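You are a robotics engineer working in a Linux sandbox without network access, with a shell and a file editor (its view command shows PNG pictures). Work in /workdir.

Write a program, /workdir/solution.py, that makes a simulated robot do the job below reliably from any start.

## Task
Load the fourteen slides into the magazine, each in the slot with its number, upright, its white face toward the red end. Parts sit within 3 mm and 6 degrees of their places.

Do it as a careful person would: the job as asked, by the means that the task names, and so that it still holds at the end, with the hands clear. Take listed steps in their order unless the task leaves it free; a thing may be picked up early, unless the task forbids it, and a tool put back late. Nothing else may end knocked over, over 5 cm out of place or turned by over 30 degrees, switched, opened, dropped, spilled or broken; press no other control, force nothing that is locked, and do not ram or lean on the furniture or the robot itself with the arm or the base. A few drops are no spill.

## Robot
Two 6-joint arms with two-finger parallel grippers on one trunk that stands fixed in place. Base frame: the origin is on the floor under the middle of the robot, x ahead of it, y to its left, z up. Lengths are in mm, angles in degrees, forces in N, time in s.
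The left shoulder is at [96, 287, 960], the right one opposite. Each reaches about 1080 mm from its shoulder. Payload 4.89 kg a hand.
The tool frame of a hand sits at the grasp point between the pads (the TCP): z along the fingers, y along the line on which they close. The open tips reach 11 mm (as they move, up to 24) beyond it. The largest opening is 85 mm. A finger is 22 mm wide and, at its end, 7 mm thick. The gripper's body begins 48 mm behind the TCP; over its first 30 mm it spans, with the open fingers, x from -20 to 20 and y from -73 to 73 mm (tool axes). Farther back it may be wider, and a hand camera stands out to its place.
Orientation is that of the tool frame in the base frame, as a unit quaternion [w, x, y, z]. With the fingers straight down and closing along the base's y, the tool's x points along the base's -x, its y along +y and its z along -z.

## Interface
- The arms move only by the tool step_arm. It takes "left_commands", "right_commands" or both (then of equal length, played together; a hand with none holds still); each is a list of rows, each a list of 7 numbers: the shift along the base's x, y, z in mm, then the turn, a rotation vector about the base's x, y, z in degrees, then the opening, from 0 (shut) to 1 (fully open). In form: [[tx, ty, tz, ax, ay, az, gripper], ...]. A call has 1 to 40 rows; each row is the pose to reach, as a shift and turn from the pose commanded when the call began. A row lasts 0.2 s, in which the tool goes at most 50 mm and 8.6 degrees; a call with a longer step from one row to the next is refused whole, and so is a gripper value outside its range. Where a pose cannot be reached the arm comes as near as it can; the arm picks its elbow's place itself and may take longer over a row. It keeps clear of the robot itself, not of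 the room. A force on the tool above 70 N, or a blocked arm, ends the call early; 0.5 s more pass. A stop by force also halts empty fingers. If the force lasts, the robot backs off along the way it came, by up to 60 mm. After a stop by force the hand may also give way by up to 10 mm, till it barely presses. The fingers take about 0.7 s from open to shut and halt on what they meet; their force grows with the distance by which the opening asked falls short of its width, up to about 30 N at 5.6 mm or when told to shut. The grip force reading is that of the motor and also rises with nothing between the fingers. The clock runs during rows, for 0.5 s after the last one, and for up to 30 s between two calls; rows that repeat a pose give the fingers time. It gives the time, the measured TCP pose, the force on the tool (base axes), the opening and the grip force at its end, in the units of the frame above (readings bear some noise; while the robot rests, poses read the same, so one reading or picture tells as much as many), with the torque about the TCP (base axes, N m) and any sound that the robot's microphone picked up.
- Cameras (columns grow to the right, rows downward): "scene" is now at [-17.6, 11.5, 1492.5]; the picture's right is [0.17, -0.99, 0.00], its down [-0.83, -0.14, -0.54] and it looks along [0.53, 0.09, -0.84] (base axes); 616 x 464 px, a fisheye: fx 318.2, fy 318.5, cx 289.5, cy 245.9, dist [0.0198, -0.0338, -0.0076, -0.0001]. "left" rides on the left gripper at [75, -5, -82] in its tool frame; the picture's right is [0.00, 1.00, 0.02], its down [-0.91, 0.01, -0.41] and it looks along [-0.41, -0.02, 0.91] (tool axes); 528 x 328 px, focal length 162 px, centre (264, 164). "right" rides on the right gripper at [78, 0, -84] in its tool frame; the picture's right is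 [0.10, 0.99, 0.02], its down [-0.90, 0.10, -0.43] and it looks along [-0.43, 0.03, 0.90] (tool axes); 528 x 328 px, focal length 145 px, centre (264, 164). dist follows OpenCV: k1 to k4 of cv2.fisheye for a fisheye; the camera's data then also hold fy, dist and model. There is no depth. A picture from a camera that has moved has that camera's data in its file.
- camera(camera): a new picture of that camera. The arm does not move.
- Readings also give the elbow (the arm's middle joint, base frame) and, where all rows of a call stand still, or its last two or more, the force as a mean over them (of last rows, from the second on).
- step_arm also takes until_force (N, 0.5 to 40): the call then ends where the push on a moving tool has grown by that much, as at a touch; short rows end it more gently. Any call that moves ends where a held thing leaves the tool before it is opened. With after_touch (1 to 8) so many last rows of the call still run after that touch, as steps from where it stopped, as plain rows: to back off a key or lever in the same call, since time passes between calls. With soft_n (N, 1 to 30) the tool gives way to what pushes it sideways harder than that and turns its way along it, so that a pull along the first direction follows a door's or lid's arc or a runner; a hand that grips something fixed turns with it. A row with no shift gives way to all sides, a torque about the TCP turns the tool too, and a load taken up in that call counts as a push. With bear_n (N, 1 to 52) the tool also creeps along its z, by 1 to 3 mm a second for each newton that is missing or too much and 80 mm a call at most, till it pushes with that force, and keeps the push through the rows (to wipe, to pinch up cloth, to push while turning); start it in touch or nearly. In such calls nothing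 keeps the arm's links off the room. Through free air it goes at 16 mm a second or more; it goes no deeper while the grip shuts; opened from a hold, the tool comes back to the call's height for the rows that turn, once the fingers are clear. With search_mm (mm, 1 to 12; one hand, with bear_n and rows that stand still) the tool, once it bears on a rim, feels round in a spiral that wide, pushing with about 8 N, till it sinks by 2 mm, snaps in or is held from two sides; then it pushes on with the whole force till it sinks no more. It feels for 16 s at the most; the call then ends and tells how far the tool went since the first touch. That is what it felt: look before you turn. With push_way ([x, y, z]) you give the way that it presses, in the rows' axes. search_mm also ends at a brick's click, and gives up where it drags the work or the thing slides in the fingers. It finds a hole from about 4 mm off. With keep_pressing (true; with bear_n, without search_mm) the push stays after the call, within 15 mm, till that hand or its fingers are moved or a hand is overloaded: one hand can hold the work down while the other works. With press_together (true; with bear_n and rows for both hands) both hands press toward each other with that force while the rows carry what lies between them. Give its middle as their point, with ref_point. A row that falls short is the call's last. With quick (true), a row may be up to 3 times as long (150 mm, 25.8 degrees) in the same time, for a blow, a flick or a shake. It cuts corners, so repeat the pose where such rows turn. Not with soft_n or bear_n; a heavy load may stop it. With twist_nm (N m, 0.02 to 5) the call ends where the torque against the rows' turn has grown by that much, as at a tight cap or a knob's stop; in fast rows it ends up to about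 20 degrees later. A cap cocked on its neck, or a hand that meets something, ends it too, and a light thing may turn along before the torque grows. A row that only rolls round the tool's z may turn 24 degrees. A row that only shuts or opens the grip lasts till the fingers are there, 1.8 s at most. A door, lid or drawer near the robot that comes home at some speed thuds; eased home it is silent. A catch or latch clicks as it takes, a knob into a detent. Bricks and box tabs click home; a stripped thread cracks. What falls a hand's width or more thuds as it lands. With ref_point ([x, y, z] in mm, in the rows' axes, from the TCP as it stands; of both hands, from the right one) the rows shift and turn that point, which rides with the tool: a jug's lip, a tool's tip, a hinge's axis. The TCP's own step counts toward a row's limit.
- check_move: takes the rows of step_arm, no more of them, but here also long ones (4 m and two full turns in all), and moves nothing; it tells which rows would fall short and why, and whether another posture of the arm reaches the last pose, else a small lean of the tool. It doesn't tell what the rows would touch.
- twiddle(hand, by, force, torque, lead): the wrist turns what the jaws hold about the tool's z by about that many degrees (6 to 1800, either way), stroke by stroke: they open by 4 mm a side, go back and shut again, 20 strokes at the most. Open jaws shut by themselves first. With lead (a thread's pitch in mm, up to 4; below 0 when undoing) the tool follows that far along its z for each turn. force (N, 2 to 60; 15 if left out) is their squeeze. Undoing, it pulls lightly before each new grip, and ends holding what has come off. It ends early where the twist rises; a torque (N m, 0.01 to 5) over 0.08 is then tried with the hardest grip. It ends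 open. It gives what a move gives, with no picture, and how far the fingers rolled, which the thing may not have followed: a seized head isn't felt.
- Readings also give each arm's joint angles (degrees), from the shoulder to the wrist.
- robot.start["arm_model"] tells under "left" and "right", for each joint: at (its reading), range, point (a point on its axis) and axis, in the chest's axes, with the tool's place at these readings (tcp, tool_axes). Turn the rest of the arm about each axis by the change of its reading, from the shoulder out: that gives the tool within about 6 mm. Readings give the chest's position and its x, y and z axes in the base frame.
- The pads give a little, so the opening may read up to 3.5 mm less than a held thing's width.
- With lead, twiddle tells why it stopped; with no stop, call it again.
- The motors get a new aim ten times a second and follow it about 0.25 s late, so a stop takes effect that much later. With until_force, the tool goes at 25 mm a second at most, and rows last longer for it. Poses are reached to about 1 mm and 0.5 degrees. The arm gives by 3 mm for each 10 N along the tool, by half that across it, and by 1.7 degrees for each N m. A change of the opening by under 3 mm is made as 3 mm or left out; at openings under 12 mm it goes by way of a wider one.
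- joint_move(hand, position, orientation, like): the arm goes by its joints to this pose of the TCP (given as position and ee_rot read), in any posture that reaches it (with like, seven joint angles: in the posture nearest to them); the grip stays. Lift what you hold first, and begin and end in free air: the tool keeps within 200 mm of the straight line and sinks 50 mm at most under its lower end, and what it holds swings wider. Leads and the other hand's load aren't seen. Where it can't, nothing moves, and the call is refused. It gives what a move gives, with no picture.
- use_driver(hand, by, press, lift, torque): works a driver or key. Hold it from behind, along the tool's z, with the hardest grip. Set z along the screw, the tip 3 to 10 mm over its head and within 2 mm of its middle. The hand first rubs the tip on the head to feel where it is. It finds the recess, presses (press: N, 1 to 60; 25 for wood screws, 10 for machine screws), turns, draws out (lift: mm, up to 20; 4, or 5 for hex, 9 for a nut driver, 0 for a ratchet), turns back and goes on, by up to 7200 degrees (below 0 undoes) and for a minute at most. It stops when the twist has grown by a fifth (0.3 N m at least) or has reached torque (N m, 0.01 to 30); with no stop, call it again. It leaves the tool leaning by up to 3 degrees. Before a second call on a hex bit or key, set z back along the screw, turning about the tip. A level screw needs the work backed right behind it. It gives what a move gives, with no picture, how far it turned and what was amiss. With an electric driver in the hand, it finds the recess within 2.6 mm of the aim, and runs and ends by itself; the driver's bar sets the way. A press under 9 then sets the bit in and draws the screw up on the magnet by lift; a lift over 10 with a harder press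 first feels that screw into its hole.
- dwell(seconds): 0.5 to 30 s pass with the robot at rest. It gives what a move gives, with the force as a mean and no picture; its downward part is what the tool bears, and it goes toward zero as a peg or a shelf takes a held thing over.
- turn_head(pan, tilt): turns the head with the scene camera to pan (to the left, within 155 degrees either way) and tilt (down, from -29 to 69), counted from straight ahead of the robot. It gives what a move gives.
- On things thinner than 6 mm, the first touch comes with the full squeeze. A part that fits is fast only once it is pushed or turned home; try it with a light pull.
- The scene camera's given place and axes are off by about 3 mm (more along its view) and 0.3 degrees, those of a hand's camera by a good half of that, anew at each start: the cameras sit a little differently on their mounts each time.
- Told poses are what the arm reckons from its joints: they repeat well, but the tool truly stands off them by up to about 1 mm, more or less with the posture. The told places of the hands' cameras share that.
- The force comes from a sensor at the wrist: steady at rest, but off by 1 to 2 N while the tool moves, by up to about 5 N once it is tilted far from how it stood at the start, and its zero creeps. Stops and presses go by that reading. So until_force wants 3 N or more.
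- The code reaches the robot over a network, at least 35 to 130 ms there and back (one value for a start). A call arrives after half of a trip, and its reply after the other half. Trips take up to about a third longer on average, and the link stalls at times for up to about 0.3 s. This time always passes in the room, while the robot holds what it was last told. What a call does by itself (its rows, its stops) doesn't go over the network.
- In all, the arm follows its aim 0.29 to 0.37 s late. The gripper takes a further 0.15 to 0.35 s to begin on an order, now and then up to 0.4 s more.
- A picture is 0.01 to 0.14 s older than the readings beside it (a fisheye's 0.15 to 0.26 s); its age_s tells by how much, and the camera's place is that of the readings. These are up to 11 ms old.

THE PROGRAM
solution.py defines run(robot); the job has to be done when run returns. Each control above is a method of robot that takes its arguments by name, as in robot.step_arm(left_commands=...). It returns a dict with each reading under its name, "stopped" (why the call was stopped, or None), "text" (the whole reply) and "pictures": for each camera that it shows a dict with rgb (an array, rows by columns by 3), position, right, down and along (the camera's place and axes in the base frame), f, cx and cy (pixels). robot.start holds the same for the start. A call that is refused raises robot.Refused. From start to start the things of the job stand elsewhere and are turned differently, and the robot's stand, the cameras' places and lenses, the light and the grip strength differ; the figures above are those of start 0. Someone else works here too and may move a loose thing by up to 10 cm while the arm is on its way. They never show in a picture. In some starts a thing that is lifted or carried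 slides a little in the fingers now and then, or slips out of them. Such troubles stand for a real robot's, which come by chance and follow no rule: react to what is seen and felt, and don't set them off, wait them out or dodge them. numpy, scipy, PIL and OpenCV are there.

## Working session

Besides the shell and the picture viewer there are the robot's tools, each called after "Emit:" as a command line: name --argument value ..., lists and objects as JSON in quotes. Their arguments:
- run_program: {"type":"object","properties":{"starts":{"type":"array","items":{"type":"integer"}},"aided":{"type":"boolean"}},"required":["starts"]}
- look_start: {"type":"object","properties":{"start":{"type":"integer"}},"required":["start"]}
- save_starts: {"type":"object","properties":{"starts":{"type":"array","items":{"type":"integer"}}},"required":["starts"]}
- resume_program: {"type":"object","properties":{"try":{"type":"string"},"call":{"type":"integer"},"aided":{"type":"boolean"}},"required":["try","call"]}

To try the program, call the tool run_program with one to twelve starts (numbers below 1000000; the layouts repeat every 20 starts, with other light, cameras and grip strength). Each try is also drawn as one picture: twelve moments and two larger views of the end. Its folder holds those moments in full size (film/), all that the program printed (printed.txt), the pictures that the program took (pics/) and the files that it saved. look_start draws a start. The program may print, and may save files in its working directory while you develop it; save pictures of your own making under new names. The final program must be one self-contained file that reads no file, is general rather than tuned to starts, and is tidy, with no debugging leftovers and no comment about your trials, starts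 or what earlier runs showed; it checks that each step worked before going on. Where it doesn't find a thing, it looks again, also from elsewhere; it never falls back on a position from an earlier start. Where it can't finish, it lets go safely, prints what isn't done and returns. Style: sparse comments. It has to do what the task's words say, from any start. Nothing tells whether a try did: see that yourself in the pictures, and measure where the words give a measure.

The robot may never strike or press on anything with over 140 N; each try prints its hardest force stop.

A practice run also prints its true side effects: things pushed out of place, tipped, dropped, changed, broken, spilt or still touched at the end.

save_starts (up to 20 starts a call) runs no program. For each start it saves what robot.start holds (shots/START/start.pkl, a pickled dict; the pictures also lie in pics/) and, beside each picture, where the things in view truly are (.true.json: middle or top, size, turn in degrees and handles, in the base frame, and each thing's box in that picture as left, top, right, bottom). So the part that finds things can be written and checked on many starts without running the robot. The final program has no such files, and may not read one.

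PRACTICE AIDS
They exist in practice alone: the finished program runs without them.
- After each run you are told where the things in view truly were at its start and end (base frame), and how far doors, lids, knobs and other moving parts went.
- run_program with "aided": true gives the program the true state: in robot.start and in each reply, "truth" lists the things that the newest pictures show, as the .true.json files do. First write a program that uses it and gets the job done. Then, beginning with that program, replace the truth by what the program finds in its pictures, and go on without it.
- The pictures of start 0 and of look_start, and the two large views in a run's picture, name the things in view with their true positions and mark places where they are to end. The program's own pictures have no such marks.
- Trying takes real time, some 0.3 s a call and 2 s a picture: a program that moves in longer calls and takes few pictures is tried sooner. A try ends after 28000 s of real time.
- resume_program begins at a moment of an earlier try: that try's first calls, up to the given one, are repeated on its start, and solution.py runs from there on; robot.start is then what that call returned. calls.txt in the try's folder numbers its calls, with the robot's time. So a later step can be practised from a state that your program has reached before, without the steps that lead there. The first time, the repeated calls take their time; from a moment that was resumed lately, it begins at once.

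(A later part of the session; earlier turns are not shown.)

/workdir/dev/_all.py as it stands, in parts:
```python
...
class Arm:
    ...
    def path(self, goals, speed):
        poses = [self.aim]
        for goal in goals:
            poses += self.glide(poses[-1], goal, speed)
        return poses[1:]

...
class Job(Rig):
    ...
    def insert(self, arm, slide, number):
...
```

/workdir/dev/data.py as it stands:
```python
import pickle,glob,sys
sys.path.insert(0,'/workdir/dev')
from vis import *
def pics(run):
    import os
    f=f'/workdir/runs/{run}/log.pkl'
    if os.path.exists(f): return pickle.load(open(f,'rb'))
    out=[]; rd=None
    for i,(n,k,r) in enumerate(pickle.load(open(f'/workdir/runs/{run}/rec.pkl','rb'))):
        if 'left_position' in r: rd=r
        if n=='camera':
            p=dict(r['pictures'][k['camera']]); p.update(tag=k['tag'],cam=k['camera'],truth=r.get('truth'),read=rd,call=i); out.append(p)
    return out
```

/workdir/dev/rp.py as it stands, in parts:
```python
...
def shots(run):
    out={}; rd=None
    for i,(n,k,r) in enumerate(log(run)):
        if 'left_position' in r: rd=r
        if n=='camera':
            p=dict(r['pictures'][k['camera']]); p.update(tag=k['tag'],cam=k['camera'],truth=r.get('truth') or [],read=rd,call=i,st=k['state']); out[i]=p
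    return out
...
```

```bash
cd /workdir && cat src/e_job.py; cat dev/rec.py; cat dev/rp.py
```

```text
# ---------------------------------------------------------------- the job

class Job(Rig):

    def __init__(self, robot):
        super().__init__(robot)
        self.bench = Bench(self.arms)
        self.busy = self.arms[0]

    def travel(self, arm, *goals):
        """Goes by the poses, over everything on the table, and comes down gently to the last."""
        other = self.other(arm)
        if other.held is None and distance(other.aim, other.home) > 20 and goals[-1] is not arm.home:
            self.travel(other, other.home)
        body = joined([gripper_boxes(SIDE), NOTHING if arm.held is None else arm.held @ SLIDE_BOX])
        hang = max(pose[2, 3] - lowest(pose @ body).min() for pose in [arm.aim, *arm.path(goals, 45)])
        start, *above = [shift(z=max(0, self.bench.table + CEILING + hang - pose[2, 3])) @ pose
                         for pose in (arm.aim, *goals)]
        self.move(arm, start, start, *above, speed=45 if arm.held is None else 30)
        if distance(above[-1], goals[-1]) > 0.5:
            self.ease(arm, goals[-1])

    def park(self):
        for arm in self.arms:
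            if distance(arm.aim, arm.home) > 20:
                self.travel(arm, arm.home)

    def overview(self):
        """Finds the stands and the magazine with the head's camera."""
        bench = self.bench
        self.park()
        findings = []
        for pan, tilt in ((5, 46), (-15, 40), (25, 40), (5, 58)):
            self.robot.turn_head(pan=pan, tilt=tilt)
            view = View(self.robot.camera(camera="scene")["pictures"]["scene"])
            stands = find_stands(view, bench.table)
            share, magazine = find_magazine([view], bench.table, stands)
            if share > 0.5:
                findings.append((len(stands) + share, stands, magazine))
            if share > 0.6 and len(stands) == 2:
                break
        if not findings:
            raise Trouble("the magazine is not to be seen")
        _, bench.stands, bench.magazine = max(findings, key=itemgetter(0))
        bench.middle = np.mean([bench.magazine, *bench.stands], axis=0)[:3, 3]
        bench.loose = []

    def feel_table(self):
        spot = self.bench.bare_spot()
        arm = self.bench.nearest_arms(spot)[0]
        low, high = (shift(*spot[:2], height + tip_reach(0)) @ DOWN for height in TABLE_RANGE)
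        arm.opening = 0.0
        self.travel(arm, high)
        if not self.feel(arm, low):
            raise Trouble("the table was not felt")
        self.bench.table = arm.pose[2, 3] - tip_reach(0) + 0.5
        self.move(arm, shift(z=CEILING) @ arm.aim)
        arm.opening = WIDE

    def calibrate_camera(self, arm):
        bench = self.bench
        for swing in (0, 30, -30):
            centre, views = bench.magazine[:3, 3], []
            for azimuth, *stance in ((-120, 20, 205, 0), (-60, 92, 160, 30), (0, 20, 235, 0),
                                     (60, 92, 160, 30), (120, 20, 205, 0)):
                tool = eye_pose(arm, centre, bearing(centre - arm.base) + azimuth + swing, *stance)
                if bench.allows(arm, tool):
                    self.travel(arm, tool)
                    views.append(self.look(arm))
            if len(views) >= 3:
                share, magazine, error = calibrate(bench.magazine, views)
                if share > 0.85:
                    bench.magazine, arm.mount_error = magazine, error
                    return
            self.overview()
        raise Trouble(f"the {arm.name} camera does not show the magazine")

    def survey(self, centre, swing=0):
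        """Looks at a place from three sides and takes in the stand and the slides there."""
        bench, views = self.bench, []
        arm, tools = bench.plan_survey(centre, swing)
        arm.opening = FULL_OPENING
        for tool in tools:
            self.travel(arm, tool)
            views.append(self.look(arm))
        if not self.follow_fixtures(views, centre):
            self.overview()
            self.follow_fixtures(views, centre)
        found = [pose for pose in find_slides(views, bench.table, centre, 175, bench.fixtures(), 0.5 - abs(swing) / 400)
                 if all(distance(pose, slot_pose(bench.magazine, number)) > 6 for number in bench.seated)]
        bench.loose = [slide for slide in bench.loose if length((slide.pose[:3, 3] - centre)[:2]) > 130
                       and all(distance(slide.pose, pose) > 45 for pose in found)]
        for pose in found:
            upright = max(pose @ SYMMETRIES, key=lambda turned: facing(views[0].eye, turned) - turned[2, 2])
            bench.loose.append(Slide(upright, views))

    def follow_fixtures(self, views, centre):
        """Sharpens the poses of what stands near the middle of the views; tells whether it is still there."""
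        bench, shares = self.bench, [1.0]
        for k, stand in enumerate(bench.stands):
            if length(stand[:3, 3] - centre) < 150:
                share, bench.stands[k] = max((track(STAND, pose, views, (5, 5, 0, 0, 0, 2))
                                              for pose in (stand, stand @ FLIP)), key=itemgetter(0))
                shares.append(share + 0.2)
        if length(bench.magazine[:3, 3] - centre) < 150:
            views = [view.among(bench.loaded(bench.magazine)) for view in views]
            share, bench.magazine = track(MAGAZINE, bench.magazine, views, (4, 4, 0, 0, 0, 1.5))
            shares.append(share)
        return min(shares) > 0.65

    def search(self, place, swing, count):
        """Surveys a place, the stands, the magazine and then the table, until all slides are accounted for."""
        bench = self.bench
        place = np.array([*place[:2], bench.table])
        grid = [bench.middle + (x, y, 0) for x in (-200, 190) for y in range(-400, 401, 200)]
        grid += [bench.middle + (0, y, 0) for y in (-470, 470)]
        visited = []
        while len(visited) < count and not (visited and len(bench.loose) + len(bench.seated) >= len(NUMBERS)):
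            groups = [place], [pose[:3, 3] for pose in (*bench.stands, bench.magazine)], grid
            areas = [area for group in groups for area in sorted(group, key=lambda area: length(area - place))
                     if all(length(area - done) > 50 for done in visited)]
            if not areas:
                return
            visited.append(areas[0])
            try:
                self.survey(areas[0], swing)
            except Trouble as trouble:
                print(f"Looking elsewhere: {trouble}")

    def sight_slide(self, arm, slide):
        """Makes sure that the slide is still there, sharpens its pose and tries to read it."""
        hiding = self.bench.obstacles(slide)
        view = self.look(arm).among(hiding)
        _, pose = refine_slide(slide.pose, [view, *[old.among(hiding) for old in slide.views]])
        if slide_rating([view], pose[None], 2.0)[0] < 0.3:
            raise Trouble("a slide is not where it was seen")
        slide.views = [*slide.views, view]
        slide.pose = slide.read(view, pose)
        return inv(pose) @ slide.pose

    def approach(self, arm, slide, tool):
        """Comes down to a pose near a slide, after a look from above."""
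        if length(difference(arm.aim, tool)) > 20:
            tips = lowest(tool @ PADS).min()
            self.travel(arm, shift(z=max(0, self.bench.table + CEILING - tips)) @ tool)
            self.sight_slide(arm, slide)
        self.ease(arm, tool)
        self.sight_slide(arm, slide)

    def examine(self, slide):
        """Looks for the number on both faces of a standing slide; a face that can't be seen is taken to be white."""
        for _ in range(2):
            plan = self.bench.plan_peek(slide.pose, self.bench.nearest_arms(slide.pose[:3, 3]))
            if plan is None or slide.evidence.any() or slide.pose[2, 2] > -0.85:
                return
            self.busy, tool = plan
            self.busy.opening = WIDE
            self.approach(self.busy, slide, tool)
            if not slide.evidence.any():
                slide.pose = slide.pose @ FLIP

    def close_on(self, arm, pose):
        self.grip(arm, SQUEEZE)
        if abs(arm.width - SIDE) > 3:
            raise Trouble(f"the {arm.name} hand did not get hold of the slide")
        hold = inv(arm.pose) @ pose
        arm.held = shift(y=-hold[1, 3]) @ hold

    def pick(self, slide):
        arm, hold, opening = self.bench.plan_pick(slide)
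        self.busy, arm.opening = arm, opening
        tool = slide.pose @ inv(hold)
        top = 2 * slide.pose[2, 3] - lowest(slide.pose @ SLIDE_BOX)[0]
        self.approach(arm, slide, backed(tool, max(15, top + 6 - lowest(tool @ PADS).min())))
        tool = min(slide.pose @ SYMMETRIES @ inv(hold), key=lambda pose: length(difference(tool, pose)))
        if self.feel(arm, backed(tool, 14), backed(tool, 0 if firm(hold) else -7)):
            self.move(arm, backed(arm.aim, TIP - tip_reach(opening) - 1))
            if not contact(inv(backed(arm.aim, -3)) @ slide.pose):
                raise Trouble("the fingers met something before they were round the slide")
        self.close_on(arm, slide.pose)
        self.bench.loose.remove(slide)
        self.move(arm, shift(z=25) @ arm.aim, speed=10)
        return arm

    def sight_hold(self, arm, slide, *viewers):
        """Sees how the slide sits in the fingers and tries to read it."""
        hiding = joined([self.bench.obstacles(), arm.pose @ gripper_boxes(SIDE)[:5]])
        views = [self.look(viewer).among(hiding).relative_to(arm.pose) for viewer in (arm, *viewers)]
        rating, hold = find_hold(arm.held, views)
        if rating < 0.35:
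            raise Trouble("the slide is not to be seen in the fingers")
        for view in views:
            hold = slide.read(view, hold)
        arm.held = hold

    @contextmanager
    def meeting(self, holder, tool, other_tool):
        """Brings the hands together, and afterwards draws back the one that is empty."""
        other = self.other(holder)
        other.opening = WIDE
        self.travel(holder, tool)
        self.travel(other, other_tool @ shift(z=-STANDOFF))
        try:
            yield
        finally:
            for arm in (other, holder):
                if arm.held is None:
                    self.grip(arm, WIDE)
                    self.move(arm, arm.aim @ shift(z=-STANDOFF), speed=20)

    def show(self, holder, slide, face):
        viewer, hold = self.other(holder), holder.held @ face
        pose, other = self.bench.plan_show(holder, viewer, hold)
        with self.meeting(holder, pose @ inv(hold), pose @ inv(other)):
            self.move(viewer, pose @ inv(other), speed=25)
            self.sight_hold(holder, slide, viewer)

    def identify(self, arm, slide):
        """The number of the held slide, if need be with the help of the other hand's camera."""
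        self.sight_hold(arm, slide)
        if not slide.evidence.any() and facing(arm.told_mount[:3, 3], arm.held) > 0:
            arm.held = arm.held @ FLIP
        for attempt in range(3):
            number = slide.number(self.bench.seated)
            if number is not None:
                return number
            if attempt < 2:
                self.show(arm, slide, FLIP if attempt and not slide.evidence.any() else np.eye(4))
        raise Trouble("a slide's number cannot be read")

    def hand_over(self, giver, slide, number):
        taker = self.other(giver)
        pose, hold = self.bench.plan_handover(giver, taker, number)
        with self.meeting(giver, pose @ inv(giver.held), pose @ inv(hold)):
            self.move(taker, pose @ inv(hold) @ shift(z=-25), speed=25)
            self.sight_hold(giver, slide, taker)
            tool = giver.pose @ giver.held @ inv(hold)
            self.ease(taker, tool @ shift(z=-20), tool)
            self.close_on(taker, giver.pose @ giver.held)
            giver.held, self.busy = None, taker
        self.sight_hold(taker, slide, giver)
        return taker

    def sight_magazine(self, arm):
        """Sharpens the magazine's pose from close by. Gives the view."""
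        bench = self.bench
        view = self.look(arm)
        hiding = joined([bench.loaded(bench.magazine), NOTHING if arm.held is None else arm.pose @ arm.held @ SLIDE_BOX])
        share, magazine = fit(MAGAZINE, bench.magazine, [view.among(hiding)], (0.5, 1.5, 0, 0, 0, 0.5))
        if share < 0.7:
            raise Trouble("the magazine is not where it was seen")
        bench.magazine = magazine
        return view

    def line_up(self, arm, slide, number):
        """Brings the slide over its slot from the magazine's side. Gives the pose at which to let it go."""
        bench = self.bench
        above = shift(z=64) @ slot_pose(bench.magazine, number) @ inv(arm.held)
        aside = apply(inv(bench.magazine), arm.aim[:3, 3])[1].clip(-80, 80)
        beside = shift(*bench.magazine[:3, 1] * aside) @ above
        self.travel(arm, beside if bench.allows(arm, beside, above) else above, above)
        self.sight_magazine(arm)
        self.sight_hold(arm, slide)
        return shift(z=release_height(arm.held)) @ slot_pose(bench.magazine, number) @ inv(arm.held)

    def insert(self, arm, slide, number):
        bench = self.bench
        for offsets in (((0, 0), (0, 1.1), (0, -1.1)), ((0, 0), (0, 2), (0, -2), (2.5, 0), (-2.5, 0))):
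            release = self.line_up(arm, slide, number)
            for k, offset in enumerate(offsets):
                goal = shift(*bench.magazine[:3, :2] @ offset) @ release
                lifted = shift(z=5 if k else 0) @ arm.aim
                self.move(arm, lifted, shift(z=lifted[2, 3] - goal[2, 3]) @ goal, speed=10)
                self.feel(arm, goal)
                short = arm.pose[2, 3] - goal[2, 3]
                if short < 2.5:
                    self.sight_magazine(arm)
                    arm.held = None
                    self.grip(arm, WIDE)
                    bench.seated.add(number)
                    return
                if short > 18:
                    raise Trouble(f"something lies over slot {number}")
        raise Trouble(f"slide {number} does not go into its slot")

    def inspect(self, numbers):
        """Reads slides in the magazine; only those that show the right number at the right place count as seated."""
        bench = self.bench
        for number in numbers:
            plan = bench.plan_peek(slot_pose(bench.magazine, number), (self.busy, self.other(self.busy)))
            if plan is None:
                continue
            self.busy, tool = plan
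            self.busy.opening = WIDE
            self.travel(self.busy, tool)
            view = self.sight_magazine(self.busy)
            match = read_band(view, slot_pose(bench.magazine, number))
            if match[NUMBERS.index(number)] > max(0.72, match.max() - 0.04):
                bench.seated.add(number)
            else:
                bench.seated.discard(number)

    def load(self, slide):
        bench = self.bench
        self.examine(slide)
        arm = self.pick(slide)
        number = self.identify(arm, slide)
        if number in bench.seated:
            raise Trouble(f"a second slide reads {number}")
        for _ in range(4):
            if bench.plan_release(arm, arm.held, number) is not None:
                break
            arm = self.hand_over(arm, slide, number)
        else:
            raise Trouble(f"slide {number} does not come upright")
        self.insert(arm, slide, number)
        self.inspect([number])
        if number not in bench.seated:
            raise Trouble(f"slide {number} is not seen in its slot")

    def let_go(self):
        """Empties both hands: what one still holds is set down on the bare table."""
        for arm in sorted(self.arms, key=lambda arm: arm.held is not None):
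            if arm.held is not None:
                with suppress(Trouble):
                    tool = shift(*self.bench.bare_spot()) @ DOWN
                    sunk = self.bench.table - lowest(tool @ joined([PADS, arm.held @ SLIDE_BOX])).min()
                    self.travel(arm, shift(z=sunk + 40) @ tool)
                    self.feel(arm, shift(z=sunk - 10) @ tool)
                arm.held = None
            if arm.opening < NARROW:
                self.grip(arm, min(max(NARROW, arm.width + 6), FULL_OPENING))

    def load_all(self):
        bench = self.bench
        self.move_both({arm: [arm.home] for arm in self.arms})
        self.overview()
        self.feel_table()
        self.overview()
        for arm in self.arms:
            self.calibrate_camera(arm)
        for stand in bench.stands:
            self.survey(stand[:3, 3])
        for swing in (0, 30, -30):
            while len(bench.setbacks) < 30 and (slide := bench.next_slide()):
                try:
                    self.load(slide)
                except Trouble as trouble:
                    print(f"Trying again: {trouble}")
                    bench.setbacks.append((slide.pose, self.busy.pose))
                    self.let_go()
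                    self.search(self.busy.pose[:3, 3], 0, 8)
            self.inspect(NUMBERS)
            if len(bench.seated) == len(NUMBERS):
                return
            self.search(bench.magazine[:3, 3], swing + 30, 20)


def run(robot):
    job = Job(robot)
    for step in (job.load_all, job.let_go, job.park):
        try:
            step()
        except Trouble as trouble:
            print(f"Stopped: {trouble}")
    missing = sorted(set(NUMBERS) - job.bench.seated)
    print(f"Not done: slides {missing} are not in their slots." if missing else "All slides are in their slots.")


import pickle as _pickle, traceback as _tb, sys as _sys, time as _time
np.set_printoptions(suppress=True, precision=1, linewidth=200)
_notes = open('notes.txt', 'w'); _R = []
def _P(*a): print(len(_R[0].log) - 1, *a, file=_notes, flush=True)
def _where():
    f = _sys._getframe(2); o = []
    while f:
        if isinstance(f.f_locals.get('self'), Job) and f.f_code.co_name not in ('play', 'look', 'load_all', 'load'): o.append(f.f_code.co_name)
        f = f.f_back
    return '/'.join(o[::-1])
class _Rec:
    def __init__(s, robot):
        s._r = robot; s.start = robot.start; s.Refused = robot.Refused; s.log = [('start', {}, robot.start)]
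    def __getattr__(s, name):
        f = getattr(s._r, name)
        def call(**kw):
            r = f(**kw); keep = dict(r)
            if name != 'camera': keep.pop('pictures', None); keep.pop('truth', None)
            j = _R[1] if len(_R) > 1 else None; b = j and j.bench
            st = j and dict(mag=b.magazine, stands=list(b.stands), loose=[x.pose for x in b.loose], seated=set(b.seated), table=b.table, held=[a.held for a in j.arms], err=[a.mount_error for a in j.arms], middle=b.middle)
            s.log.append((name, dict(kw, tag=_where(), state=st), keep))
            if r.get('stopped'): _P('STOP', _where(), r['stopped'][:70])
            return r
        return call
def _spy(owner, name, show):
    f = owner[name] if isinstance(owner, dict) else getattr(owner, name)
    def g(*a, **k):
        t = _time.process_time()
        try: r = f(*a, **k)
        except Trouble as e: _P('TROUBLE', name, e); raise
        m = show(r, *a); t = _time.process_time() - t
        if m is not None: _P(name, m, '(%.0fs)' % t if t > 8 else '')
        return r
    owner.__setitem__(name, g) if isinstance(owner, dict) else setattr(owner, name, g)
def _v(T): return difference(np.eye(4), T)
def _s(T): return '%s n%s z%s' % ((T[:3, 3] - (0, 0, _R[1].bench.table)).round(), T[:3, 0], T[:3, 2])
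_G = globals()
_spy(Job, '__init__', lambda r, j, *a: _R.append(j))
_spy(_G, 'calibrate', lambda r, m, v: '%.2f %s %s n=%d' % (r[0], difference(m, r[1]), _v(r[2]), len(v)))
_spy(_G, 'find_magazine', lambda r, *a: '%.2f %s' % (r[0], _v(r[1])))
_spy(_G, 'find_hold', lambda r, h, v: '%.2f d%s n=%d' % (r[0], difference(h, r[1]), len(v)))
_spy(_G, 'read_band', lambda r, *a: '%d %.2f %.2f' % (r.argmax() + 1, r.max(), np.sort(r)[-2]) if r.max() > .6 or 'inspect' in _where() else None)
_spy(_G, 'fit', lambda r, o, p, *a: 'mag %.2f %s' % (r[0], _v(inv(p) @ r[1])[[0, 1, 5]]) if _where().endswith('sight_magazine') else None)
_spy(_G, 'track', lambda r, o, p, *a: '%s %.2f %s' % ('mag' if o is MAGAZINE else 'stand', r[0], difference(p, r[1])[[0, 1, 5]]) if 'calib' not in _where() else None)
_spy(_G, 'slide_rating', lambda r, v, p, t: 'sight %.2f' % r[0] if _sys._getframe(2).f_code.co_name == 'sight_slide' else None)
_spy(_G, 'find_slides', lambda r, v, t, c, *a: '%s: ' % c.round() + ' '.join('%.2f%s' % (slide_rating(v, p[None], 1.)[0], '' if abs(p[2, 2]) > .99 else _s(p)) for p in r))
_spy(Bench, 'plan_pick', lambda r, b, s: '%s %s %s slide %s' % (r[0].name, _v(r[1]), r[2], _s(s.pose)))
_spy(Bench, 'plan_show', lambda r, *a: '%s %s' % (_s(r[0]), _v(r[1])))
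_spy(Bench, 'plan_handover', lambda r, *a: '%s %s' % (_s(r[0]), _v(r[1])))
_spy(Job, 'feel_table', lambda r, j: '%.1f' % j.bench.table)
_spy(Job, 'load', lambda r, j, s: 'DONE %d t=%.0f' % (len(j.bench.seated), [x[2] for x in _R[0].log if 'clock' in x[2]][-1]['clock']))
_run = run
def run(robot):
    rec = _Rec(robot); _R.append(rec)
    try:
        _run(rec)
    except Exception:
        print(_tb.format_exc()[-900:])
    finally:
        _pickle.dump(rec.log, open('rec.pkl', 'wb'))
from common import *
import functools
@functools.lru_cache(1)
def log(run): return pickle.load(open(glob.glob(f'/workdir/runs/{run}/rec.pkl')[0],'rb'))
@functools.lru_cache(1)
def shots(run):
    out={}; rd=None
    for i,(n,k,r) in enumerate(log(run)):
        if 'left_position' in r: rd=r
        if n=='camera':
            p=dict(r['pictures'][k['camera']]); p.update(tag=k['tag'],cam=k['camera'],truth=r.get('truth') or [],read=rd,call=i,st=k['state']); out[i]=p
    return out
def vw(p): return View(p) if p['cam']=='scene' else mk(p,p['st']['err'][p['cam']=='right'])
def fixt(st): return joined([st['mag']@MAGAZINE_BOXES]+[slot_pose(st['mag'],n)@SLIDE_BOX for n in st['seated']]+[s@STAND_BOXES for s in st['stands']])
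def items(p):
    st=p['st']; o=[(MAGAZINE,st['mag'],(0,255,255))]+[(STAND,s,(255,255,0)) for s in st['stands']]+[(SLIDE,s,(0,255,0)) for s in st['loose']]
    return o+[(SLIDE,tool(p,c)@h,(255,0,255)) for c,h in zip(('left','right'),st['held']) if h is not None]
def surveys(run):
    P=[p for p in shots(run).values() if p['tag'].endswith('survey')]; L=log(run)
    for i in range(len(P)-2):
        g=P[i:i+3]
        if g[2]['call']-g[0]['call']<=6 and g[2]['position'][2]-g[2]['st']['table']>240 and all(q['position'][2]-q['st']['table']<240 for q in g[:2]): yield g,L[min(g[2]['call']+1,len(L)-1)][1]['state']
if __name__=='__main__':
    # rp.py run scale cols overlay calls...
    run,k,cols,ov=sys.argv[1],float(sys.argv[2]),int(sys.argv[3]),int(sys.argv[4]); ims=[]
    for c in sys.argv[5:]:
        p=shots(run)[min(shots(run),key=lambda i:abs(i-int(c)))]; im=draw(vw(p),items(p) if ov else [],k)
        if k>2: h,w=im.shape[:2]; im=im[h//4:h*3//4+h//8,w//4:w*3//4].copy()
        cv2.putText(im,'%d %s'%(p['call'],p['tag'][-28:]),(3,16),0,.55,(255,255,0),1); ims.append(im)
    grid(ims,cols,gamma=.7)
```

```bash
cd /workdir && cat dev/common.py; cat dev/t22.py; sh() { sed 's/slide_rating //; s/stopped in row [0-9]* //; s/: the force on the tool changed by as.*//' "$1"; }; sh runs/013_start41/notes.txt | grep -v "sight 0\.[5-9]" | cut -c1-150 | head -150
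```

```text
import sys,time,os
sys.path.insert(0,'/workdir/dev')
from data import *
exec(compile(''.join(open(f).read() for f in sorted(glob.glob('/workdir/src/*.py'))),'/workdir/dev/_all.py','exec'))
open('/workdir/dev/_all.py','w').write(''.join(open(f).read() for f in sorted(glob.glob('/workdir/src/*.py'))))
np.set_printoptions(suppress=True,precision=2,linewidth=170)
def tool(p,cam=None):
    cam=cam or p['cam']; r=p['read']; w,x,y,z_=r[cam+'_ee_rot']; T=shift(*r[cam+'_position']); T[:3,:3]=Rotation.from_quat([x,y,z_,w]).as_matrix(); return T
def mk(p,e=np.eye(4)):
    return View(p,e).among(tool(p)@gripper_boxes(p['read'][p['cam']+'_width'])[:5])
def tmag(L):
    m=[t for p in L for t in p['truth'] if t['name']=='slide magazine'][0]; return shift(*m['centre'][:2],m['foot_top_z'][0])@turn('z',m['yaw'])
def tstands(L):
    o=[]
    for p in L:
        for t in p['truth']:
            if t['name']=='sorting stand' and all(length(q[:2,3]-t['centre'][:2])>100 for q in o): o.append(shift(*t['centre'][:2],t['foot_top_z'][0])@turn('z',t['yaw']+90))
    return o
def draw(v,items,k=2,im=None):
    if im is None: im=cv2.resize(v.rgb,None,fx=k,fy=k,interpolation=cv2.INTER_CUBIC).clip(0,255).astype(np.uint8)
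    for o,T,c in items:
        m=apply(T,o.middles); h=o.halves@T[:3,:3].T*.5
        tw=apply(inv(T),v.eye)-o.middles
        ok=((o.faces@tw[...,None])[...,0].max(1)>0)&(first_hit(v.eye,m-v.eye,T@o.solids)>1)&v.shows(m)
        for a,b in zip(v.project(m-h)[ok],v.project(m+h)[ok]): cv2.line(im,tuple((((a+.5)*k-.5)*16).astype(int)),tuple((((b+.5)*k-.5)*16).astype(int)),c,1,cv2.LINE_AA,4)
    return im
RUNS=[f'006_start{s}' for s in (1,4,5,6,7,9)]+[f'007_start{s}' for s in (21,22,24,27)]+[f'009_start{s}' for s in (25,26,29,41,44)]
CAL=pickle.load(open('/workdir/dev/cal.pkl','rb')) if os.path.exists('/workdir/dev/cal.pkl') else {}
from t8 import *
import json
def bench(s):
    st=pickle.load(open(f'shots/{s}/start.pkl','rb')); T={}
    for f in glob.glob(f'shots/{s}/pics/*.true.json'):
        for t in [v for v in json.load(open(f)).values() if isinstance(v,list)][0]:
            if 'centre' in t: T[tuple(t['centre'])]=t
    L=[dict(truth=list(T.values()))]
    b=Bench([Arm(n,st) for n in('left','right')]); b.magazine=tmag(L); b.table=b.magazine[2,3]; b.stands=tstands(L)
    b.loose=[Slide(tp(t),[]) for t in T.values() if t['name']=='mounted slide']
    for sg in(1,-1):
        if not any((x[1,3]-b.magazine[1,3])*sg>0 for x in b.stands):
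            P=[x.pose for x in b.loose if (x.pose[1,3]-b.magazine[1,3])*sg>0 and abs(x.pose[2,3]-b.table-47)<3]; c=np.mean(P,0)[:3,3]; n=P[0][:3,0]*np.sign(P[0][0,0])
            b.stands.append(shift(*c[:2],b.table)@turn('z',bearing(n)))
    b.middle=np.mean([b.magazine,*b.stands],0)[:3,3]
    for a in b.arms: a.opening=WIDE
    return b
def tr(f,*a):
    t=time.time()
    try: return f(*a),round(time.time()-t,1)
    except Trouble as e: return None,round(time.time()-t,1)
if __name__=='__main__':
  for s in range(10):
    b=bench(s); o=[]
    for x in b.loose:
        pk=b.plan_peek(x.pose,b.nearest_arms(x.pose[:3,3])); r,t=tr(b.plan_pick,x)
        o.append((pk[0].name[0] if pk else '-')+('X' if not r else r[0].name[0].upper()+'%d'%round(angle(r[1][:3,2],(0,0,1)))+'wg'[int(r[1][0,0]<0)]+('!' if b.plan_release(r[0],r[1],7) is None else '')+('n' if r[2]<60 else '')))
    print(s,[tr(b.plan_survey,c[:3,3],0)[0][0].name[0] for c in b.stands],' '.join(o),t,(b.bare_spot()-b.magazine[:3,3])[:2])
    o=[]
    for a,c in (b.arms,b.arms[::-1]):
        for nm,h in (('can',shift(z=36.5)),('flip',shift(z=36.5)@FLIP),('up',shift(z=36.5)@DOWN),('side',shift(z=36.5)@turn('x',90)),('flat',shift(z=20.3)@turn('y',90)),('flatd',shift(z=20.3)@turn('y',-90)),('flatq',shift(z=20.3)@turn('y',-90)@turn('x',90)),('t30',shift(-8,0,20.3)@turn('y',-30)@shift(z=16.2)@FLIP)):
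            a.held=h; a.width=50; r,t=tr(b.plan_show,a,c,h); r2,t2=tr(b.plan_handover,a,c,7); a.held=None
            o.append('%s:%s/%s(%.0f)'%(nm,'%.1f'%facing(c.told_mount[:3,3],r[1]) if r else 'X','X' if not r2 else 1 if b.plan_release(c,r2[1],7) is not None else 2,t+t2))
    print('   ',' '.join(o),flush=True)
3 find_magazine 0.80 [ 630.1   51.2  740.    -0.    -0.  -165.6] 
6 STOP feel_table/feel (right hand)
7 feel_table 737.1 
10 find_magazine 0.79 [ 632.7   52.   737.1   -0.    -0.  -166. ] 
23 calibrate 0.94 [ 5.8 -5.9 -0.3  0.   0.   0.2] [-1.2 -0.9  1.1  0.  -0.  -0.2] n=5 
37 calibrate 0.95 [ 0.9  0.1  0.4  0.   0.  -0.2] [-0.6 -0.4 -1.   0.1 -0.1 -0.1] n=5 
43 track stand 0.65 [ 8.1 -8.6 -0.5] 
43 track stand 0.63 [ 5.7 -7.7 -0.7] 
43 find_slides [ 708. -195.  737.]: 0.71 0.55 0.63 0.50 0.56 0.53 0.51[ 717. -203.   49.] n[ 0.9 -0.4  0.2] z[ 0.1 -0.1 -1. ] 
50 track stand 0.75 [10.3 -5.  -2. ] 
50 track stand 0.54 [10.6 -5.  -2.1] 
50 find_slides [703. 340. 737.]: 0.68 0.59 0.59 0.59 0.61 0.49 
56 read_band 6 0.97 0.97 
58 read_band 5 0.96 0.90 
58 plan_pick left [  0.    0.   36.5   0.    0.  180. ] 62.0 slide [634. 317.  34.] n[1.  0.1 0. ] z[-0.  0. -1.] 
66 find_hold 0.66 d[-0.  -0.3 -0.1  0.1 -0.  -0. ] n=1 
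69 fit mag 0.89 [ 0.6 -0.1  0.1] 
70 find_hold 0.67 d[ 0.2 -0.   0.  -0.   0.3  0. ] n=1 
73 fit mag 0.92 [ 0.2 -0.2 -0.1] 
77 fit mag 0.92 [-0.1  0.8  0.1] 
77 read_band 5 0.97 0.93 
77 load DONE 1 t=155 
79 read_band 6 0.98 0.96 
81 read_band 6 0.96 0.95 
81 plan_pick left [ 0.   0.  36.5  0.   0.   0. ] 62.0 slide [712. 414.  47.] n[-1. -0.  0.] z[-0.  0. -1.] 
83 read_band 6 0.96 0.94 
87 find_hold 0.82 d[-0.1 -0.1 -0.3 -0.1  0.3  0.1] n=1 
87 read_band 6 0.96 0.92 
90 fit mag 0.92 [-0.1 -0.2 -0.2] 
91 find_hold 0.87 d[-0.2  0.6  0.9 -0.  -0.  -0. ] n=1 
91 read_band 6 0.97 0.92 
94 fit mag 0.89 [-0.1  0.   0.2] 
98 fit mag 0.93 [0.1 0.2 0.1] 
98 read_band 6 0.96 0.92 
98 load DONE 2 t=190 
104 read_band 4 0.98 0.91 
106 read_band 4 0.97 0.85 
106 plan_pick left [  0.    0.   36.5   0.    0.  180. ] 62.0 slide [713. 336.  47.] n[1. 0. 0.] z[ 0.  0. -1.] 
114 find_hold 0.69 d[ 0.1 -0.1 -1.   0.  -0.5 -0. ] n=1 
117 fit mag 0.91 [ 0.  -0.5 -0.1] 
118 find_hold 0.68 d[ 0.1 -0.   0.3  0.   0.2  0. ] n=1 
121 fit mag 0.94 [ 0.4 -0.1 -0.1] 
125 fit mag 0.84 [-0.5  0.6  0.1] 
125 read_band 4 0.98 0.85 
125 load DONE 3 t=240 
127 read_band 10 0.97 0.86 
129 read_band 10 0.97 0.84 
129 plan_pick left [ 0.   0.  36.5  0.   0.   0. ] 62.0 slide [714. 259.  48.] n[-1. -0.  0.] z[-0.  0. -1.] 
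131 read_band 10 0.96 0.84 
135 find_hold 0.89 d[ 0.2  0.2  0.1  0.   0.2 -0. ] n=1 
135 read_band 10 0.96 0.79 
138 fit mag 0.94 [ 0.5 -0.5 -0.2] 
139 find_hold 0.78 d[-0.   0.2 -0.1  0.  -0.2 -0.1] n=1 
139 read_band 10 0.96 0.81 
142 fit mag 0.93 [-0.1  0.3  0.1] 
146 fit mag 0.93 [ 0.1 -0.3 -0. ] 
146 read_band 10 0.97 0.83 
146 load DONE 4 t=274 
152 read_band 3 0.96 0.91 
154 read_band 3 0.98 0.89 
154 plan_pick left [  0.    0.   36.5   0.    0.  180. ] 62.0 slide [780. 259.  59.] n[ 1.  0. -0.] z[-0. -0. -1.] 
162 find_hold 0.63 d[-0.1 -0.1  0.3 -0.1 -0.5 -0. ] n=1 
165 fit mag 0.92 [-0.2  0.1 -0. ] 
166 find_hold 0.70 d[-0.1 -0.2  0.1 -0.2  0.2  0.1] n=1 
169 fit mag 0.92 [ 0.3 -0.3 -0.1] 
173 fit mag 0.80 [-0.5  0.7  0.1] 
173 read_band 3 0.97 0.87 
173 load DONE 5 t=323 
175 read_band 11 0.97 0.86 
177 read_band 11 0.97 0.86 
177 plan_pick left [ 0.   0.  36.5  0.   0.   0. ] 62.0 slide [777. 415.  59.] n[-1. -0. -0.] z[ 0.  0. -1.] 
179 read_band 11 0.96 0.85 
183 find_hold 0.75 d[-0.2  0.1  0.6  0.   0.3 -0. ] n=1 
183 read_band 11 0.95 0.82 
184 STOP insert/line_up/travel/move (left hand): the held thing left the tool; the comma
184 TROUBLE load the slide slipped out of the left hand
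191 track mag 0.84 [ 0.4  0.5 -0. ] 
191 find_slides [600. 147. 737.]: 0.61[510. 285.  23.] n[0.7 0.7 0. ] z[-0.7  0.7 -0. ] 0.42 0.24[656.  51.  42.] n[-1.  -0.3  0. ] z[ 0.3 -1.   0. ] 
191 plan_pick left [ -0.    0.   36.5 -90.   -0.   -0. ] 62.0 slide [510. 285.  23.] n[-0.7 -0.7 -0. ] z[-0.7  0.7 -0. ] 
199 find_hold 0.69 d[-0.   0.1  0.  -0.1 -0.4 -0.1] n=1 
199 plan_show [479. -14. 135.] n[ 0.5 -0.6  0.7] z[0.7 0.7 0.1] [ 73.5 -10.1   3.2 -65.6  57.5  61.4] 
200 STOP identify/show/meeting/travel/move (left hand): the held thing left the tool; the comman
200 TROUBLE load the slide slipped out of the left hand
207 find_slides [510. 284. 737.]: 0.95[490. 268.   2.] n[0. 0. 1.] z[-0.7  0.7 -0. ] 0.52 
213 read_band 9 0.98 0.95 
215 read_band 9 0.98 0.91 
215 plan_pick left [  0.    0.   36.5   0.    0.  180. ] 62.0 slide [649. 257.  35.] n[1. 0. 0.] z[ 0.  0. -1.] 
223 find_hold 0.64 d[-0.   0.5 -0.7  0.  -0.4 -0.1] n=1 
226 fit mag 0.87 [ 0.7 -0.4 -0.1] 
227 find_hold 0.65 d[-0.   0.   0.1 -0.   0.5 -0. ] n=1 
230 fit mag 0.87 [ 0.5  0.  -0.1] 
234 fit mag 0.91 [-0.1  0.5  0.2] 
234 read_band 9 0.98 0.91 
234 load DONE 6 t=436 
237 read_band 13 0.97 0.94 
239 read_band 13 0.96 0.88 
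239 plan_pick right [ 0.   0.  36.5  0.   0.   0. ] 62.0 slide [ 696. -118.   35.] n[-0.9  0.3 -0. ] z[ 0. -0. -1.] 
241 read_band 13 0.97 0.89 
245 find_hold 0.83 d[-0.  -0.1  0.8 -0.1 -0.2  0.2] n=1 
245 read_band 13 0.93 0.84 
248 fit mag 0.93 [-1.1 -0.1 -0.1] 
249 find_hold 0.85 d[ 0.1  0.6 -0.9 -0.1  0.2 -0. ] n=1 
249 read_band 13 0.95 0.87 
252 fit mag 0.90 [-0.2 -0.1  0.1] 
256 fit mag 0.88 [-0.1 -0.1 -0. ] 
256 read_band 13 0.98 0.90 
256 load DONE 7 t=476 
262 read_band 8 0.94 0.92 
264 read_band 8 0.98 0.94 
264 plan_pick right [ 0.   0.  36.5  0.   0.   0. ] 62.0 slide [ 647. -166.   35.] n[ 0.9 -0.5 -0. ] z[-0.  0. -1.] 
266 read_band 8 0.98 0.94 
270 find_hold 0.90 d[ 0.1  0.3  0.8 -0.   0.3 -0. ] n=1 
270 read_band 8 0.97 0.93 
273 fit mag 0.96 [-0.2  0.  -0.1] 
274 find_hold 0.81 d[-0.1  0.3 -1.1 -0.  -0.6 -0.1] n=1 
274 read_band 8 0.97 0.92 
277 fit mag 0.87 [0.1 0.2 0.1] 
281 fit mag 0.91 [-0.1 -0.1 -0. ] 
281 read_band 8 0.98 0.96 
281 load DONE 8 t=519 
287 read_band 12 0.95 0.85 
289 read_band 12 0.97 0.87 
289 plan_pick right [ 0.   0.  36.5  0.   0.   0. ] 62.0 slide [ 748. -133.   47.] n[ 0.9 -0.4  0. ] z[ 0. -0. -1.] 
291 read_band 12 0.98 0.89 
295 find_hold 0.75 d[ 0.2  0.  -0.3  0.   0.7 -0. ] n=1 
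295 read_band 12 0.96 0.84 
298 fit mag 0.90 [0.2 0.1 0. ] 
299 find_hold 0.68 d[ 0.2  0.1 -0.1 -0.1 -0.3  0. ] n=1 
299 read_band 12 0.95 0.85 
302 fit mag 0.86 [ 0.1 -0.1 -0. ] 
306 fit mag 0.85 [-0.1  0.   0. ] 
306 read_band 12 0.98 0.88 
306 load DONE 9 t=560 
312 sight 0.41 
312 read_band 2 0.93 0.87 
314 sight 0.46 
314 read_band 2 0.95 0.86 
314 plan_pick right [ 0.   0.  36.5  0.   0.   0. ] 62.0 slide [ 685. -275.   47.] n[ 0.9 -0.4  0. ] z[ 0. -0. -1.] 
316 sight 0.43 
316 read_band 2 0.97 0.84 
320 find_hold 0.41 d[ 0.6  0.  -0.4 -0.   1.3  0.1] n=1 
320 read_band 2 0.97 0.83 
323 fit mag 0.85 [-0.1  0.3 -0.1] 
324 find_hold 0.84 d[-0.3  0.4  0.  -0.1 -0.8  0.1] n=1 
324 read_band 2 0.96 0.78 
327 fit mag 0.71 [-0.  -0.1  0.1] 
331 fit mag 0.73 [ 0.1 -0.1 -0. ] 
331 read_band 2 0.98 0.89 
331 load DONE 10 t=602 
337 read_band 7 0.99 0.86 
```

```bash
cd /workdir && cat > dev/n.sh <<'EOF'
#!/bin/sh
# n.sh RUN [a b] : condensed notes
sed 's/slide_rating //; s/stopped in row [0-9]* //; s/: the force on the tool changed by as.*//' /workdir/runs/$1/notes.txt | awk -v a=${2:-0} -v b=${3:-99999} '$1>=a && $1<=b' | cut -c1-170
EOF
chmod +x dev/n.sh; dev/n.sh 013_start41 338 | grep -v "sight 0\.[5-9]\|read_band" | head -90
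```

```text
339 plan_pick right [ 0.   0.  36.5  0.   0.   0. ] 62.0 slide [ 807. -159.   59.] n[ 0.9 -0.4 -0. ] z[-0. -0. -1.] 
345 find_hold 0.69 d[ 0.2  0.4 -0.9 -0.   0.6 -0.1] n=1 
348 fit mag 0.91 [-0. -0. -0.] 
349 find_hold 0.87 d[-0.   0.1  0.7 -0.1 -0.1  0. ] n=1 
352 fit mag 0.95 [ 0. -0. -0.] 
356 fit mag 0.93 [-0.4 -0.2 -0.1] 
356 load DONE 11 t=643 
364 plan_pick right [ 0.   0.  36.5  0.   0.   0. ] 62.0 slide [ 778. -231.   60.] n[ 0.9 -0.4  0.1] z[ 0.1 -0.  -1. ] 
370 find_hold 0.84 d[-1.4  0.1 -0.4 -0.  -4.2  0.1] n=1 
373 fit mag 0.86 [0.1 0.2 0. ] 
374 find_hold 0.82 d[-0.   0.2  0.   0.  -0.6 -0. ] n=1 
377 fit mag 0.71 [ 0.1 -0.2  0.1] 
381 fit mag 0.69 [-0.2  0.2 -0.1] 
381 TROUBLE load the magazine is not where it was seen
388 track mag 0.95 [-1.2 -0.5  0. ] 
388 find_slides [708.  69. 737.]:  
388 plan_pick left [ 0.   0.  20.3  0.  90.   0. ] 62.0 slide [490. 268.   2.] n[0. 0. 1.] z[-0.7  0.7 -0. ] 
393 STOP pick/feel (left hand)
397 find_hold 0.65 d[ 0.1  0.  -0.7 -0.  -0.  -0. ] n=1 
397 plan_handover [479. -14.  85.] n[-0.5  0.3  0.8] z[-0.5  0.7 -0.6] [ 0.   0.  36.5  0.   0.   0. ] 
398 STOP hand_over/meeting/travel/move (left hand): the held thing left the tool; the comman
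398 TROUBLE load the slide slipped out of the left hand
405 find_slides [482. 164. 737.]: 0.95[464. 182.   2.] n[ 0. -0.  1.] z[ 0.9 -0.4 -0. ] 
405 plan_pick left [ 0.   0.  20.3  0.  90.   0. ] 62.0 slide [464. 182.   2.] n[ 0. -0.  1.] z[ 0.9 -0.4 -0. ] 
410 STOP pick/feel (left hand)
414 find_hold 0.56 d[ 0.1  0.5  0.2 -0.1  2.1  0.1] n=1 
414 plan_handover [479. -14.  85.] n[0.5 0.7 0.6] z[ 0.5  0.3 -0.8] [ 0.   0.  36.5  0.   0.   0. ] 
416 STOP hand_over/meeting/travel/ease/feel (left hand): the held thing left the tool; the comman
416 TROUBLE load the slide slipped out of the left hand
424 find_slides [488.  -2. 737.]: 0.96[465. -42.   3.] n[-0.  0.  1.] z[ 1.   0.3 -0. ] 
432 plan_pick right [ 0.   0.  36.5  0.   0.   0. ] 62.0 slide [ 716. -204.   47.] n[ 0.9 -0.4 -0. ] z[-0.  0. -1.] 
438 find_hold 0.81 d[ 0.4  0.2 -1.1  0.1  0.6  0. ] n=1 
441 fit mag 0.92 [-0.6 -0.2 -0. ] 
442 find_hold 0.89 d[ 0.1  0.2  0.1 -0.  -0.2 -0. ] n=1 
445 fit mag 0.89 [-0.1 -0.2 -0. ] 
449 fit mag 0.87 [0.1 0.2 0. ] 
449 load DONE 13 t=818 
449 plan_pick right [ 0.   0.  20.3  0.  90.   0. ] 62.0 slide [465. -42.   3.] n[-0.  0.  1.] z[ 1.   0.3 -0. ] 
454 STOP pick/feel (right hand)
458 find_hold 0.67 d[-0.1  0.3 -0.  -0.   0.   0.1] n=1 
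458 plan_handover [479. -14.  85.] n[-0.5 -0.3  0.8] z[-0.5 -0.7 -0.6] [ 0.   0.  36.5  0.   0.   0. ] 
464 find_hold 0.76 d[ 0.3  0.1  0.1 -0.  -0.3 -0.1] n=2 
470 find_hold 0.81 d[-0.1 -0.1  0.2 -0.   0.2 -0. ] n=2 
474 fit mag 0.90 [ 0.7  0.  -0.1] 
475 find_hold 0.81 d[ 0.1  0.5 -0.1  0.   0.7 -0.1] n=1 
478 fit mag 0.91 [0.  0.1 0.1] 
482 fit mag 0.92 [ 0.3 -0.1  0. ] 
482 load DONE 14 t=879 
485 fit mag 0.64 [-0.   0.8  0. ] 
```

```bash
cd /workdir && dev/n.sh 013_start20 | grep "TROUBLE load\|DONE\|plan_pick\|STOP" | cut -c1-130 | head -70
```

```text
6 STOP feel_table/feel (right hand)
58 plan_pick left [ 0.   0.  36.5  0.   0.   0. ] 62.0 slide [863. 385.  59.] n[ 0.9 -0.5  0. ] z[ 0. -0. -1.] 
76 load DONE 1 t=159 
81 plan_pick right [ -4.2   0.   35.9   0.  -15.    0. ] 62.0 slide [810. -75.  34.] n[-0.9  0.4  0. ] z[ 0.  0. -1.] 
99 TROUBLE load the slide is not to be seen in the fingers
103 STOP let_go/feel (left hand)
157 plan_pick right [ -8.    0.   20.3  69.3  69.3 -69.3] 62.0 slide [752. 110.  30.] n[-0.   0.2  1. ] z[1.  0.1 0. ] 
160 TROUBLE load a slide is not where it was seen
212 plan_pick right [ -7.7   0.   17.6   0.  105.    0. ] 62.0 slide [796. 121.  44.] n[-0.  0.  1.] z[ 0.1 -1.   0. ] 
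215 TROUBLE load a slide is not where it was seen
268 plan_pick right [ 8.   0.  20.3  0.  90.   0. ] 62.0 slide [805. 110.  41.] n[-0.1  0.   1. ] z[-0.  1. -0.] 
275 TROUBLE load the right hand did not get hold of the slide
337 plan_pick left [ 0.   0.  36.5  0.   0.   0. ] 62.0 slide [943. 518.  59.] n[ 0.9 -0.5 -0. ] z[-0. -0. -1.] 
355 load DONE 2 t=757 
364 plan_pick right [ 8.   0.  36.5  0.   0.   0. ] 62.0 slide [858.  -9.  35.] n[ 0.9 -0.4  0. ] z[ 0. -0. -1.] 
381 load DONE 3 t=802 
389 plan_pick right [ 0.   0.  36.5  0.   0.   0. ] 62.0 slide [ 847. -178.   47.] n[ 0.9 -0.5  0. ] z[ 0. -0. -1.] 
406 load DONE 4 t=844 
414 plan_pick right [ 8.   0.  36.5  0.   0.   0. ] 62.0 slide [ 882. -108.   47.] n[ 0.9 -0.5  0. ] z[ 0. -0. -1.] 
431 load DONE 5 t=885 
435 plan_pick right [ 8.1  0.  29.5  0.  30.   0. ] 62.0 slide [974. -67.  59.] n[-0.9  0.4 -0. ] z[ 0.  0. -1.] 
443 TROUBLE load no handover brings the slide upright
446 STOP let_go/feel (right hand)
498 plan_pick right [  0.    0.   15.5  69.3  69.3 -69.3] 62.0 slide [760. 115.  45.] n[0. 0. 1.] z[ 0. -1.  0.] 
522 TROUBLE load a slide's number cannot be read
583 plan_pick left [16.1  0.  34.3  0.  30.   0. ] 62.0 slide [916. -39.  47.] n[-0.9  0.4 -0. ] z[ 0. -0. -1.] 
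603 load DONE 6 t=1246 
608 plan_pick right [ 4.2  0.  31.1  0.  15.   0. ] 62.0 slide [ 940. -137.   59.] n[-0.9  0.4 -0. ] z[ 0. -0. -1.] 
624 TROUBLE load the slide is not to be seen in the fingers
680 plan_pick left [ 0.   0.  20.3  0.  90.   0. ] 62.0 slide [811. 256.   3.] n[0. 0. 1.] z[ 0.9 -0.5 -0. ] 
686 STOP pick/feel (left hand)
714 load DONE 7 t=1484 
714 plan_pick left [ 0.   0.  20.3  0.  90.   0. ] 62.0 slide [689. 380.   2.] n[-0.  0.  1.] z[0.9 0.3 0. ] 
720 STOP pick/feel (left hand)
731 TROUBLE load a second slide reads 8
735 STOP let_go/feel (left hand)
788 plan_pick right [  6.9   0.   19.5 -80.9  46.7  46.7] 62.0 slide [774. 116.  51.] n[ 0.4 -0.   0.9] z[ 0.1 -1.  -0.1] 
805 TROUBLE load a second slide reads 7
809 STOP let_go/feel (right hand)
818 TROUBLE load a slide is not where it was seen
870 plan_pick left [   0.     0.    20.3 -127.3   -0.   127.3] 62.0 slide [772. 236.   1.] n[-0.  0.  1.] z[1. 0. 0.] 
876 STOP pick/feel (left hand)
887 TROUBLE load a second slide reads 8
891 STOP let_go/feel (left hand)
944 plan_pick right [ 0.   0.  20.3  0.  90.   0. ] 62.0 slide [650.  -7.   2.] n[ 0. -0.  1.] z[ 1.  0. -0.] 
950 STOP pick/feel (right hand)
979 load DONE 8 t=2073 
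979 plan_pick right [ 0.   0.  20.3  0.  90.   0. ] 62.0 slide [560.  92.   0.] n[-0. -0.  1.] z[ 1. -0.  0.] 
985 STOP pick/feel (right hand)
996 TROUBLE load a second slide reads 7
1000 STOP let_go/feel (right hand)
1052 plan_pick right [ 0.   0.  20.3  0.  90.   0. ] 62.0 slide [749. -10.  11.] n[0. 0. 1.] z[ 0. -1.  0.] 
1058 STOP pick/feel (right hand)
1062 TROUBLE load the slide is not to be seen in the fingers
1065 STOP let_go/feel (right hand)
1118 plan_pick right [ 0.   0.  20.3  0.  90.   0. ] 62.0 slide [714. 110.  31.] n[ 0. -0.  1.] z[ 1.   0.1 -0. ] 
1133 TROUBLE load the slide is not to be seen in the fingers
1137 STOP let_go/feel (right hand)
1190 plan_pick right [ 0.   0.  20.3  0.  90.   0. ] 62.0 slide [592.  93.   2.] n[-0. -0.  1.] z[1. 0. 0.] 
1196 STOP pick/feel (right hand)
1225 TROUBLE load the magazine is not where it was seen
1228 STOP let_go/feel (left hand)
1282 plan_pick right [ 0.   0.  20.3  0.  90.   0. ] 62.0 slide [652.  -7.   2.] n[-0. -0.  1.] z[ 1. -0.  0.] 
1287 STOP pick/feel (right hand)
1298 TROUBLE load a second slide reads 7
1302 STOP let_go/feel (right hand)
1315 plan_pick right [  7.7   0.   22.4  75.7  58.1 -58.1] 62.0 slide [685. 112.  37.] n[0.2 0.1 1. ] z[-0.1  1.  -0.1] 
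1320 TROUBLE load a slide is not where it was seen
1332 plan_pick right [ 0.   0.  20.3  0.  90.   0. ] 62.0 slide [638.  -2.   8.] n[-0.  0.  1.] z[ 1. -0.  0.] 
1338 STOP pick/feel (right hand)
```

```bash
cd /workdir && head -30 dev/t8.py; cat dev/data.py | head -40; ls -la runs/013_start20/ | head; du -sh runs; df -h . | tail -1; python - <<'EOF'
import sys; sys.path.insert(0,'dev')
from rp import *
S=shots('013_start41'); p=S[191]
for t in p['truth'][:30]:
    if t['name']!='mounted slide' or abs(t['centre'][0]-510)<30: print(t)
EOF
```

```text
from common import *
def groups():
    for r in RUNS:
        L=pics(r)
        for cam in('left','right'):
            P=[p for p in L if p['tag']=='survey' and p['cam']==cam]
            if not P: continue
            T,e=CAL[r,cam]; S=tstands(L); st=(max if cam=='left' else min)(S,key=lambda s:s[1,3])
            for g,c in ((P[:3],st[:3,3]),(P[3:6],T[:3,3]-[60,0,0])):
                if len(g)==3:
                    tr={tuple(t['centre']):t for p in g for t in p['truth'] if t['name']=='mounted slide' and length((t['centre']-c)[:2])<170}
                    yield r,cam,[mk(p,e) for p in g],T,S,c,list(tr.values())
def tp(t): return shift(*t['centre'])@turn('z',t['yaw']+90)@DOWN
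def crops(V,q,text):
    ims=[]
    for v in V:
        im=np.pad(draw(v,[(SLIDE,q,(0,255,0))],2),((300,300),(300,300),(0,0))); x,y=np.clip((v.project(q[:3,3])*2).astype(int),-200,[1200,800])+300; ims.append(im[y-55:y+55,x-64:x+64])
    im=np.hstack(ims); cv2.putText(im,text,(0,12),0,.45,(255,255,0)); return im
if __name__=='__main__':
  ims=[]
  for r,cam,V,T,S,c,tr in groups():
    t=time.time(); S=[track(STAND,s,V,(1,1,0,0,0,.5))[1] for s in S]
    seated=[t for t in tr if abs(t['centre'][2]-T[2,3]-36)<2 and abs(apply(inv(T),t['centre'])[1])<3 and abs(apply(inv(T),t['centre'])[0])<85]; tr=[t for t in tr if t not in seated]
    solids=joined([T@MAGAZINE_BOXES]+[s@STAND_BOXES for s in S]+[tp(t)@SLIDE_BOX for t in seated])
    F=find_slides(V,T[2,3],c,175,solids); t=time.time()-t
    good=[]; used=set()
    for x in tr:
        d,i=min([(length(q[:3,3]-x['centre']),i) for i,(s,q) in enumerate(F)],default=(99,0))
        if d<8: used.add(i); good.append((F[i][0],d))
        else: good.append((0,0)); ims.append(crops(V,tp(x),'miss '+r[9:]+cam[0]))
import pickle,glob,sys
sys.path.insert(0,'/workdir/dev')
from vis import *
def pics(run):
    import os
    f=f'/workdir/runs/{run}/log.pkl'
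    if os.path.exists(f): return pickle.load(open(f,'rb'))
    out=[]; rd=None
    for i,(n,k,r) in enumerate(pickle.load(open(f'/workdir/runs/{run}/rec.pkl','rb'))):
        if 'left_position' in r: rd=r
        if n=='camera':
            p=dict(r['pictures'][k['camera']]); p.update(tag=k['tag'],cam=k['camera'],truth=r.get('truth'),read=rd,call=i); out.append(p)
    return out
total 439064
drwxr-xr-x  4 agent agent      4096 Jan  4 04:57 .
drwxr-xr-x 33 agent agent      4096 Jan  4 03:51 ..
-rw-r--r--  1 agent agent     46653 Jan  1  1970 calls.txt
drwxr-xr-x  2 agent agent      4096 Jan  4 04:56 film
-rw-r--r--  1 agent agent   1419141 Jan  1  1970 film.png
-rw-r--r--  1 agent agent     49851 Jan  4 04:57 notes.txt
drwxr-xr-x  2 agent agent     69632 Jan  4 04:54 pics
-rw-r--r--  1 agent agent      1789 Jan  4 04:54 printed.txt
-rw-r--r--  1 agent agent 447907844 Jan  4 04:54 rec.pkl
1.8G	runs
/dev/vda        252G  3.2G   78G   4% /
{'name': 'slide magazine', 'centre': [639.0, 47.0, 754.0], 'size': [194.0, 88.0, 33.0], 'yaw': -166.0, 'tilt': 0, 'foot_top_z': [737.0, 770.0]}
{'name': 'mounted slide', 'centre': [511.0, 285.0, 763.0], 'size': [50.0, 3.0, 50.0], 'yaw': 44.0, 'tilt': 90, 'foot_top_z': [737.0, 788.0]}
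{'name': 'sorting stand', 'centre': [714.0, 337.0, 759.0], 'size': [230.0, 170.0, 44.0], 'yaw': -89.0, 'tilt': 0, 'foot_top_z': [737.0, 781.0]}
```

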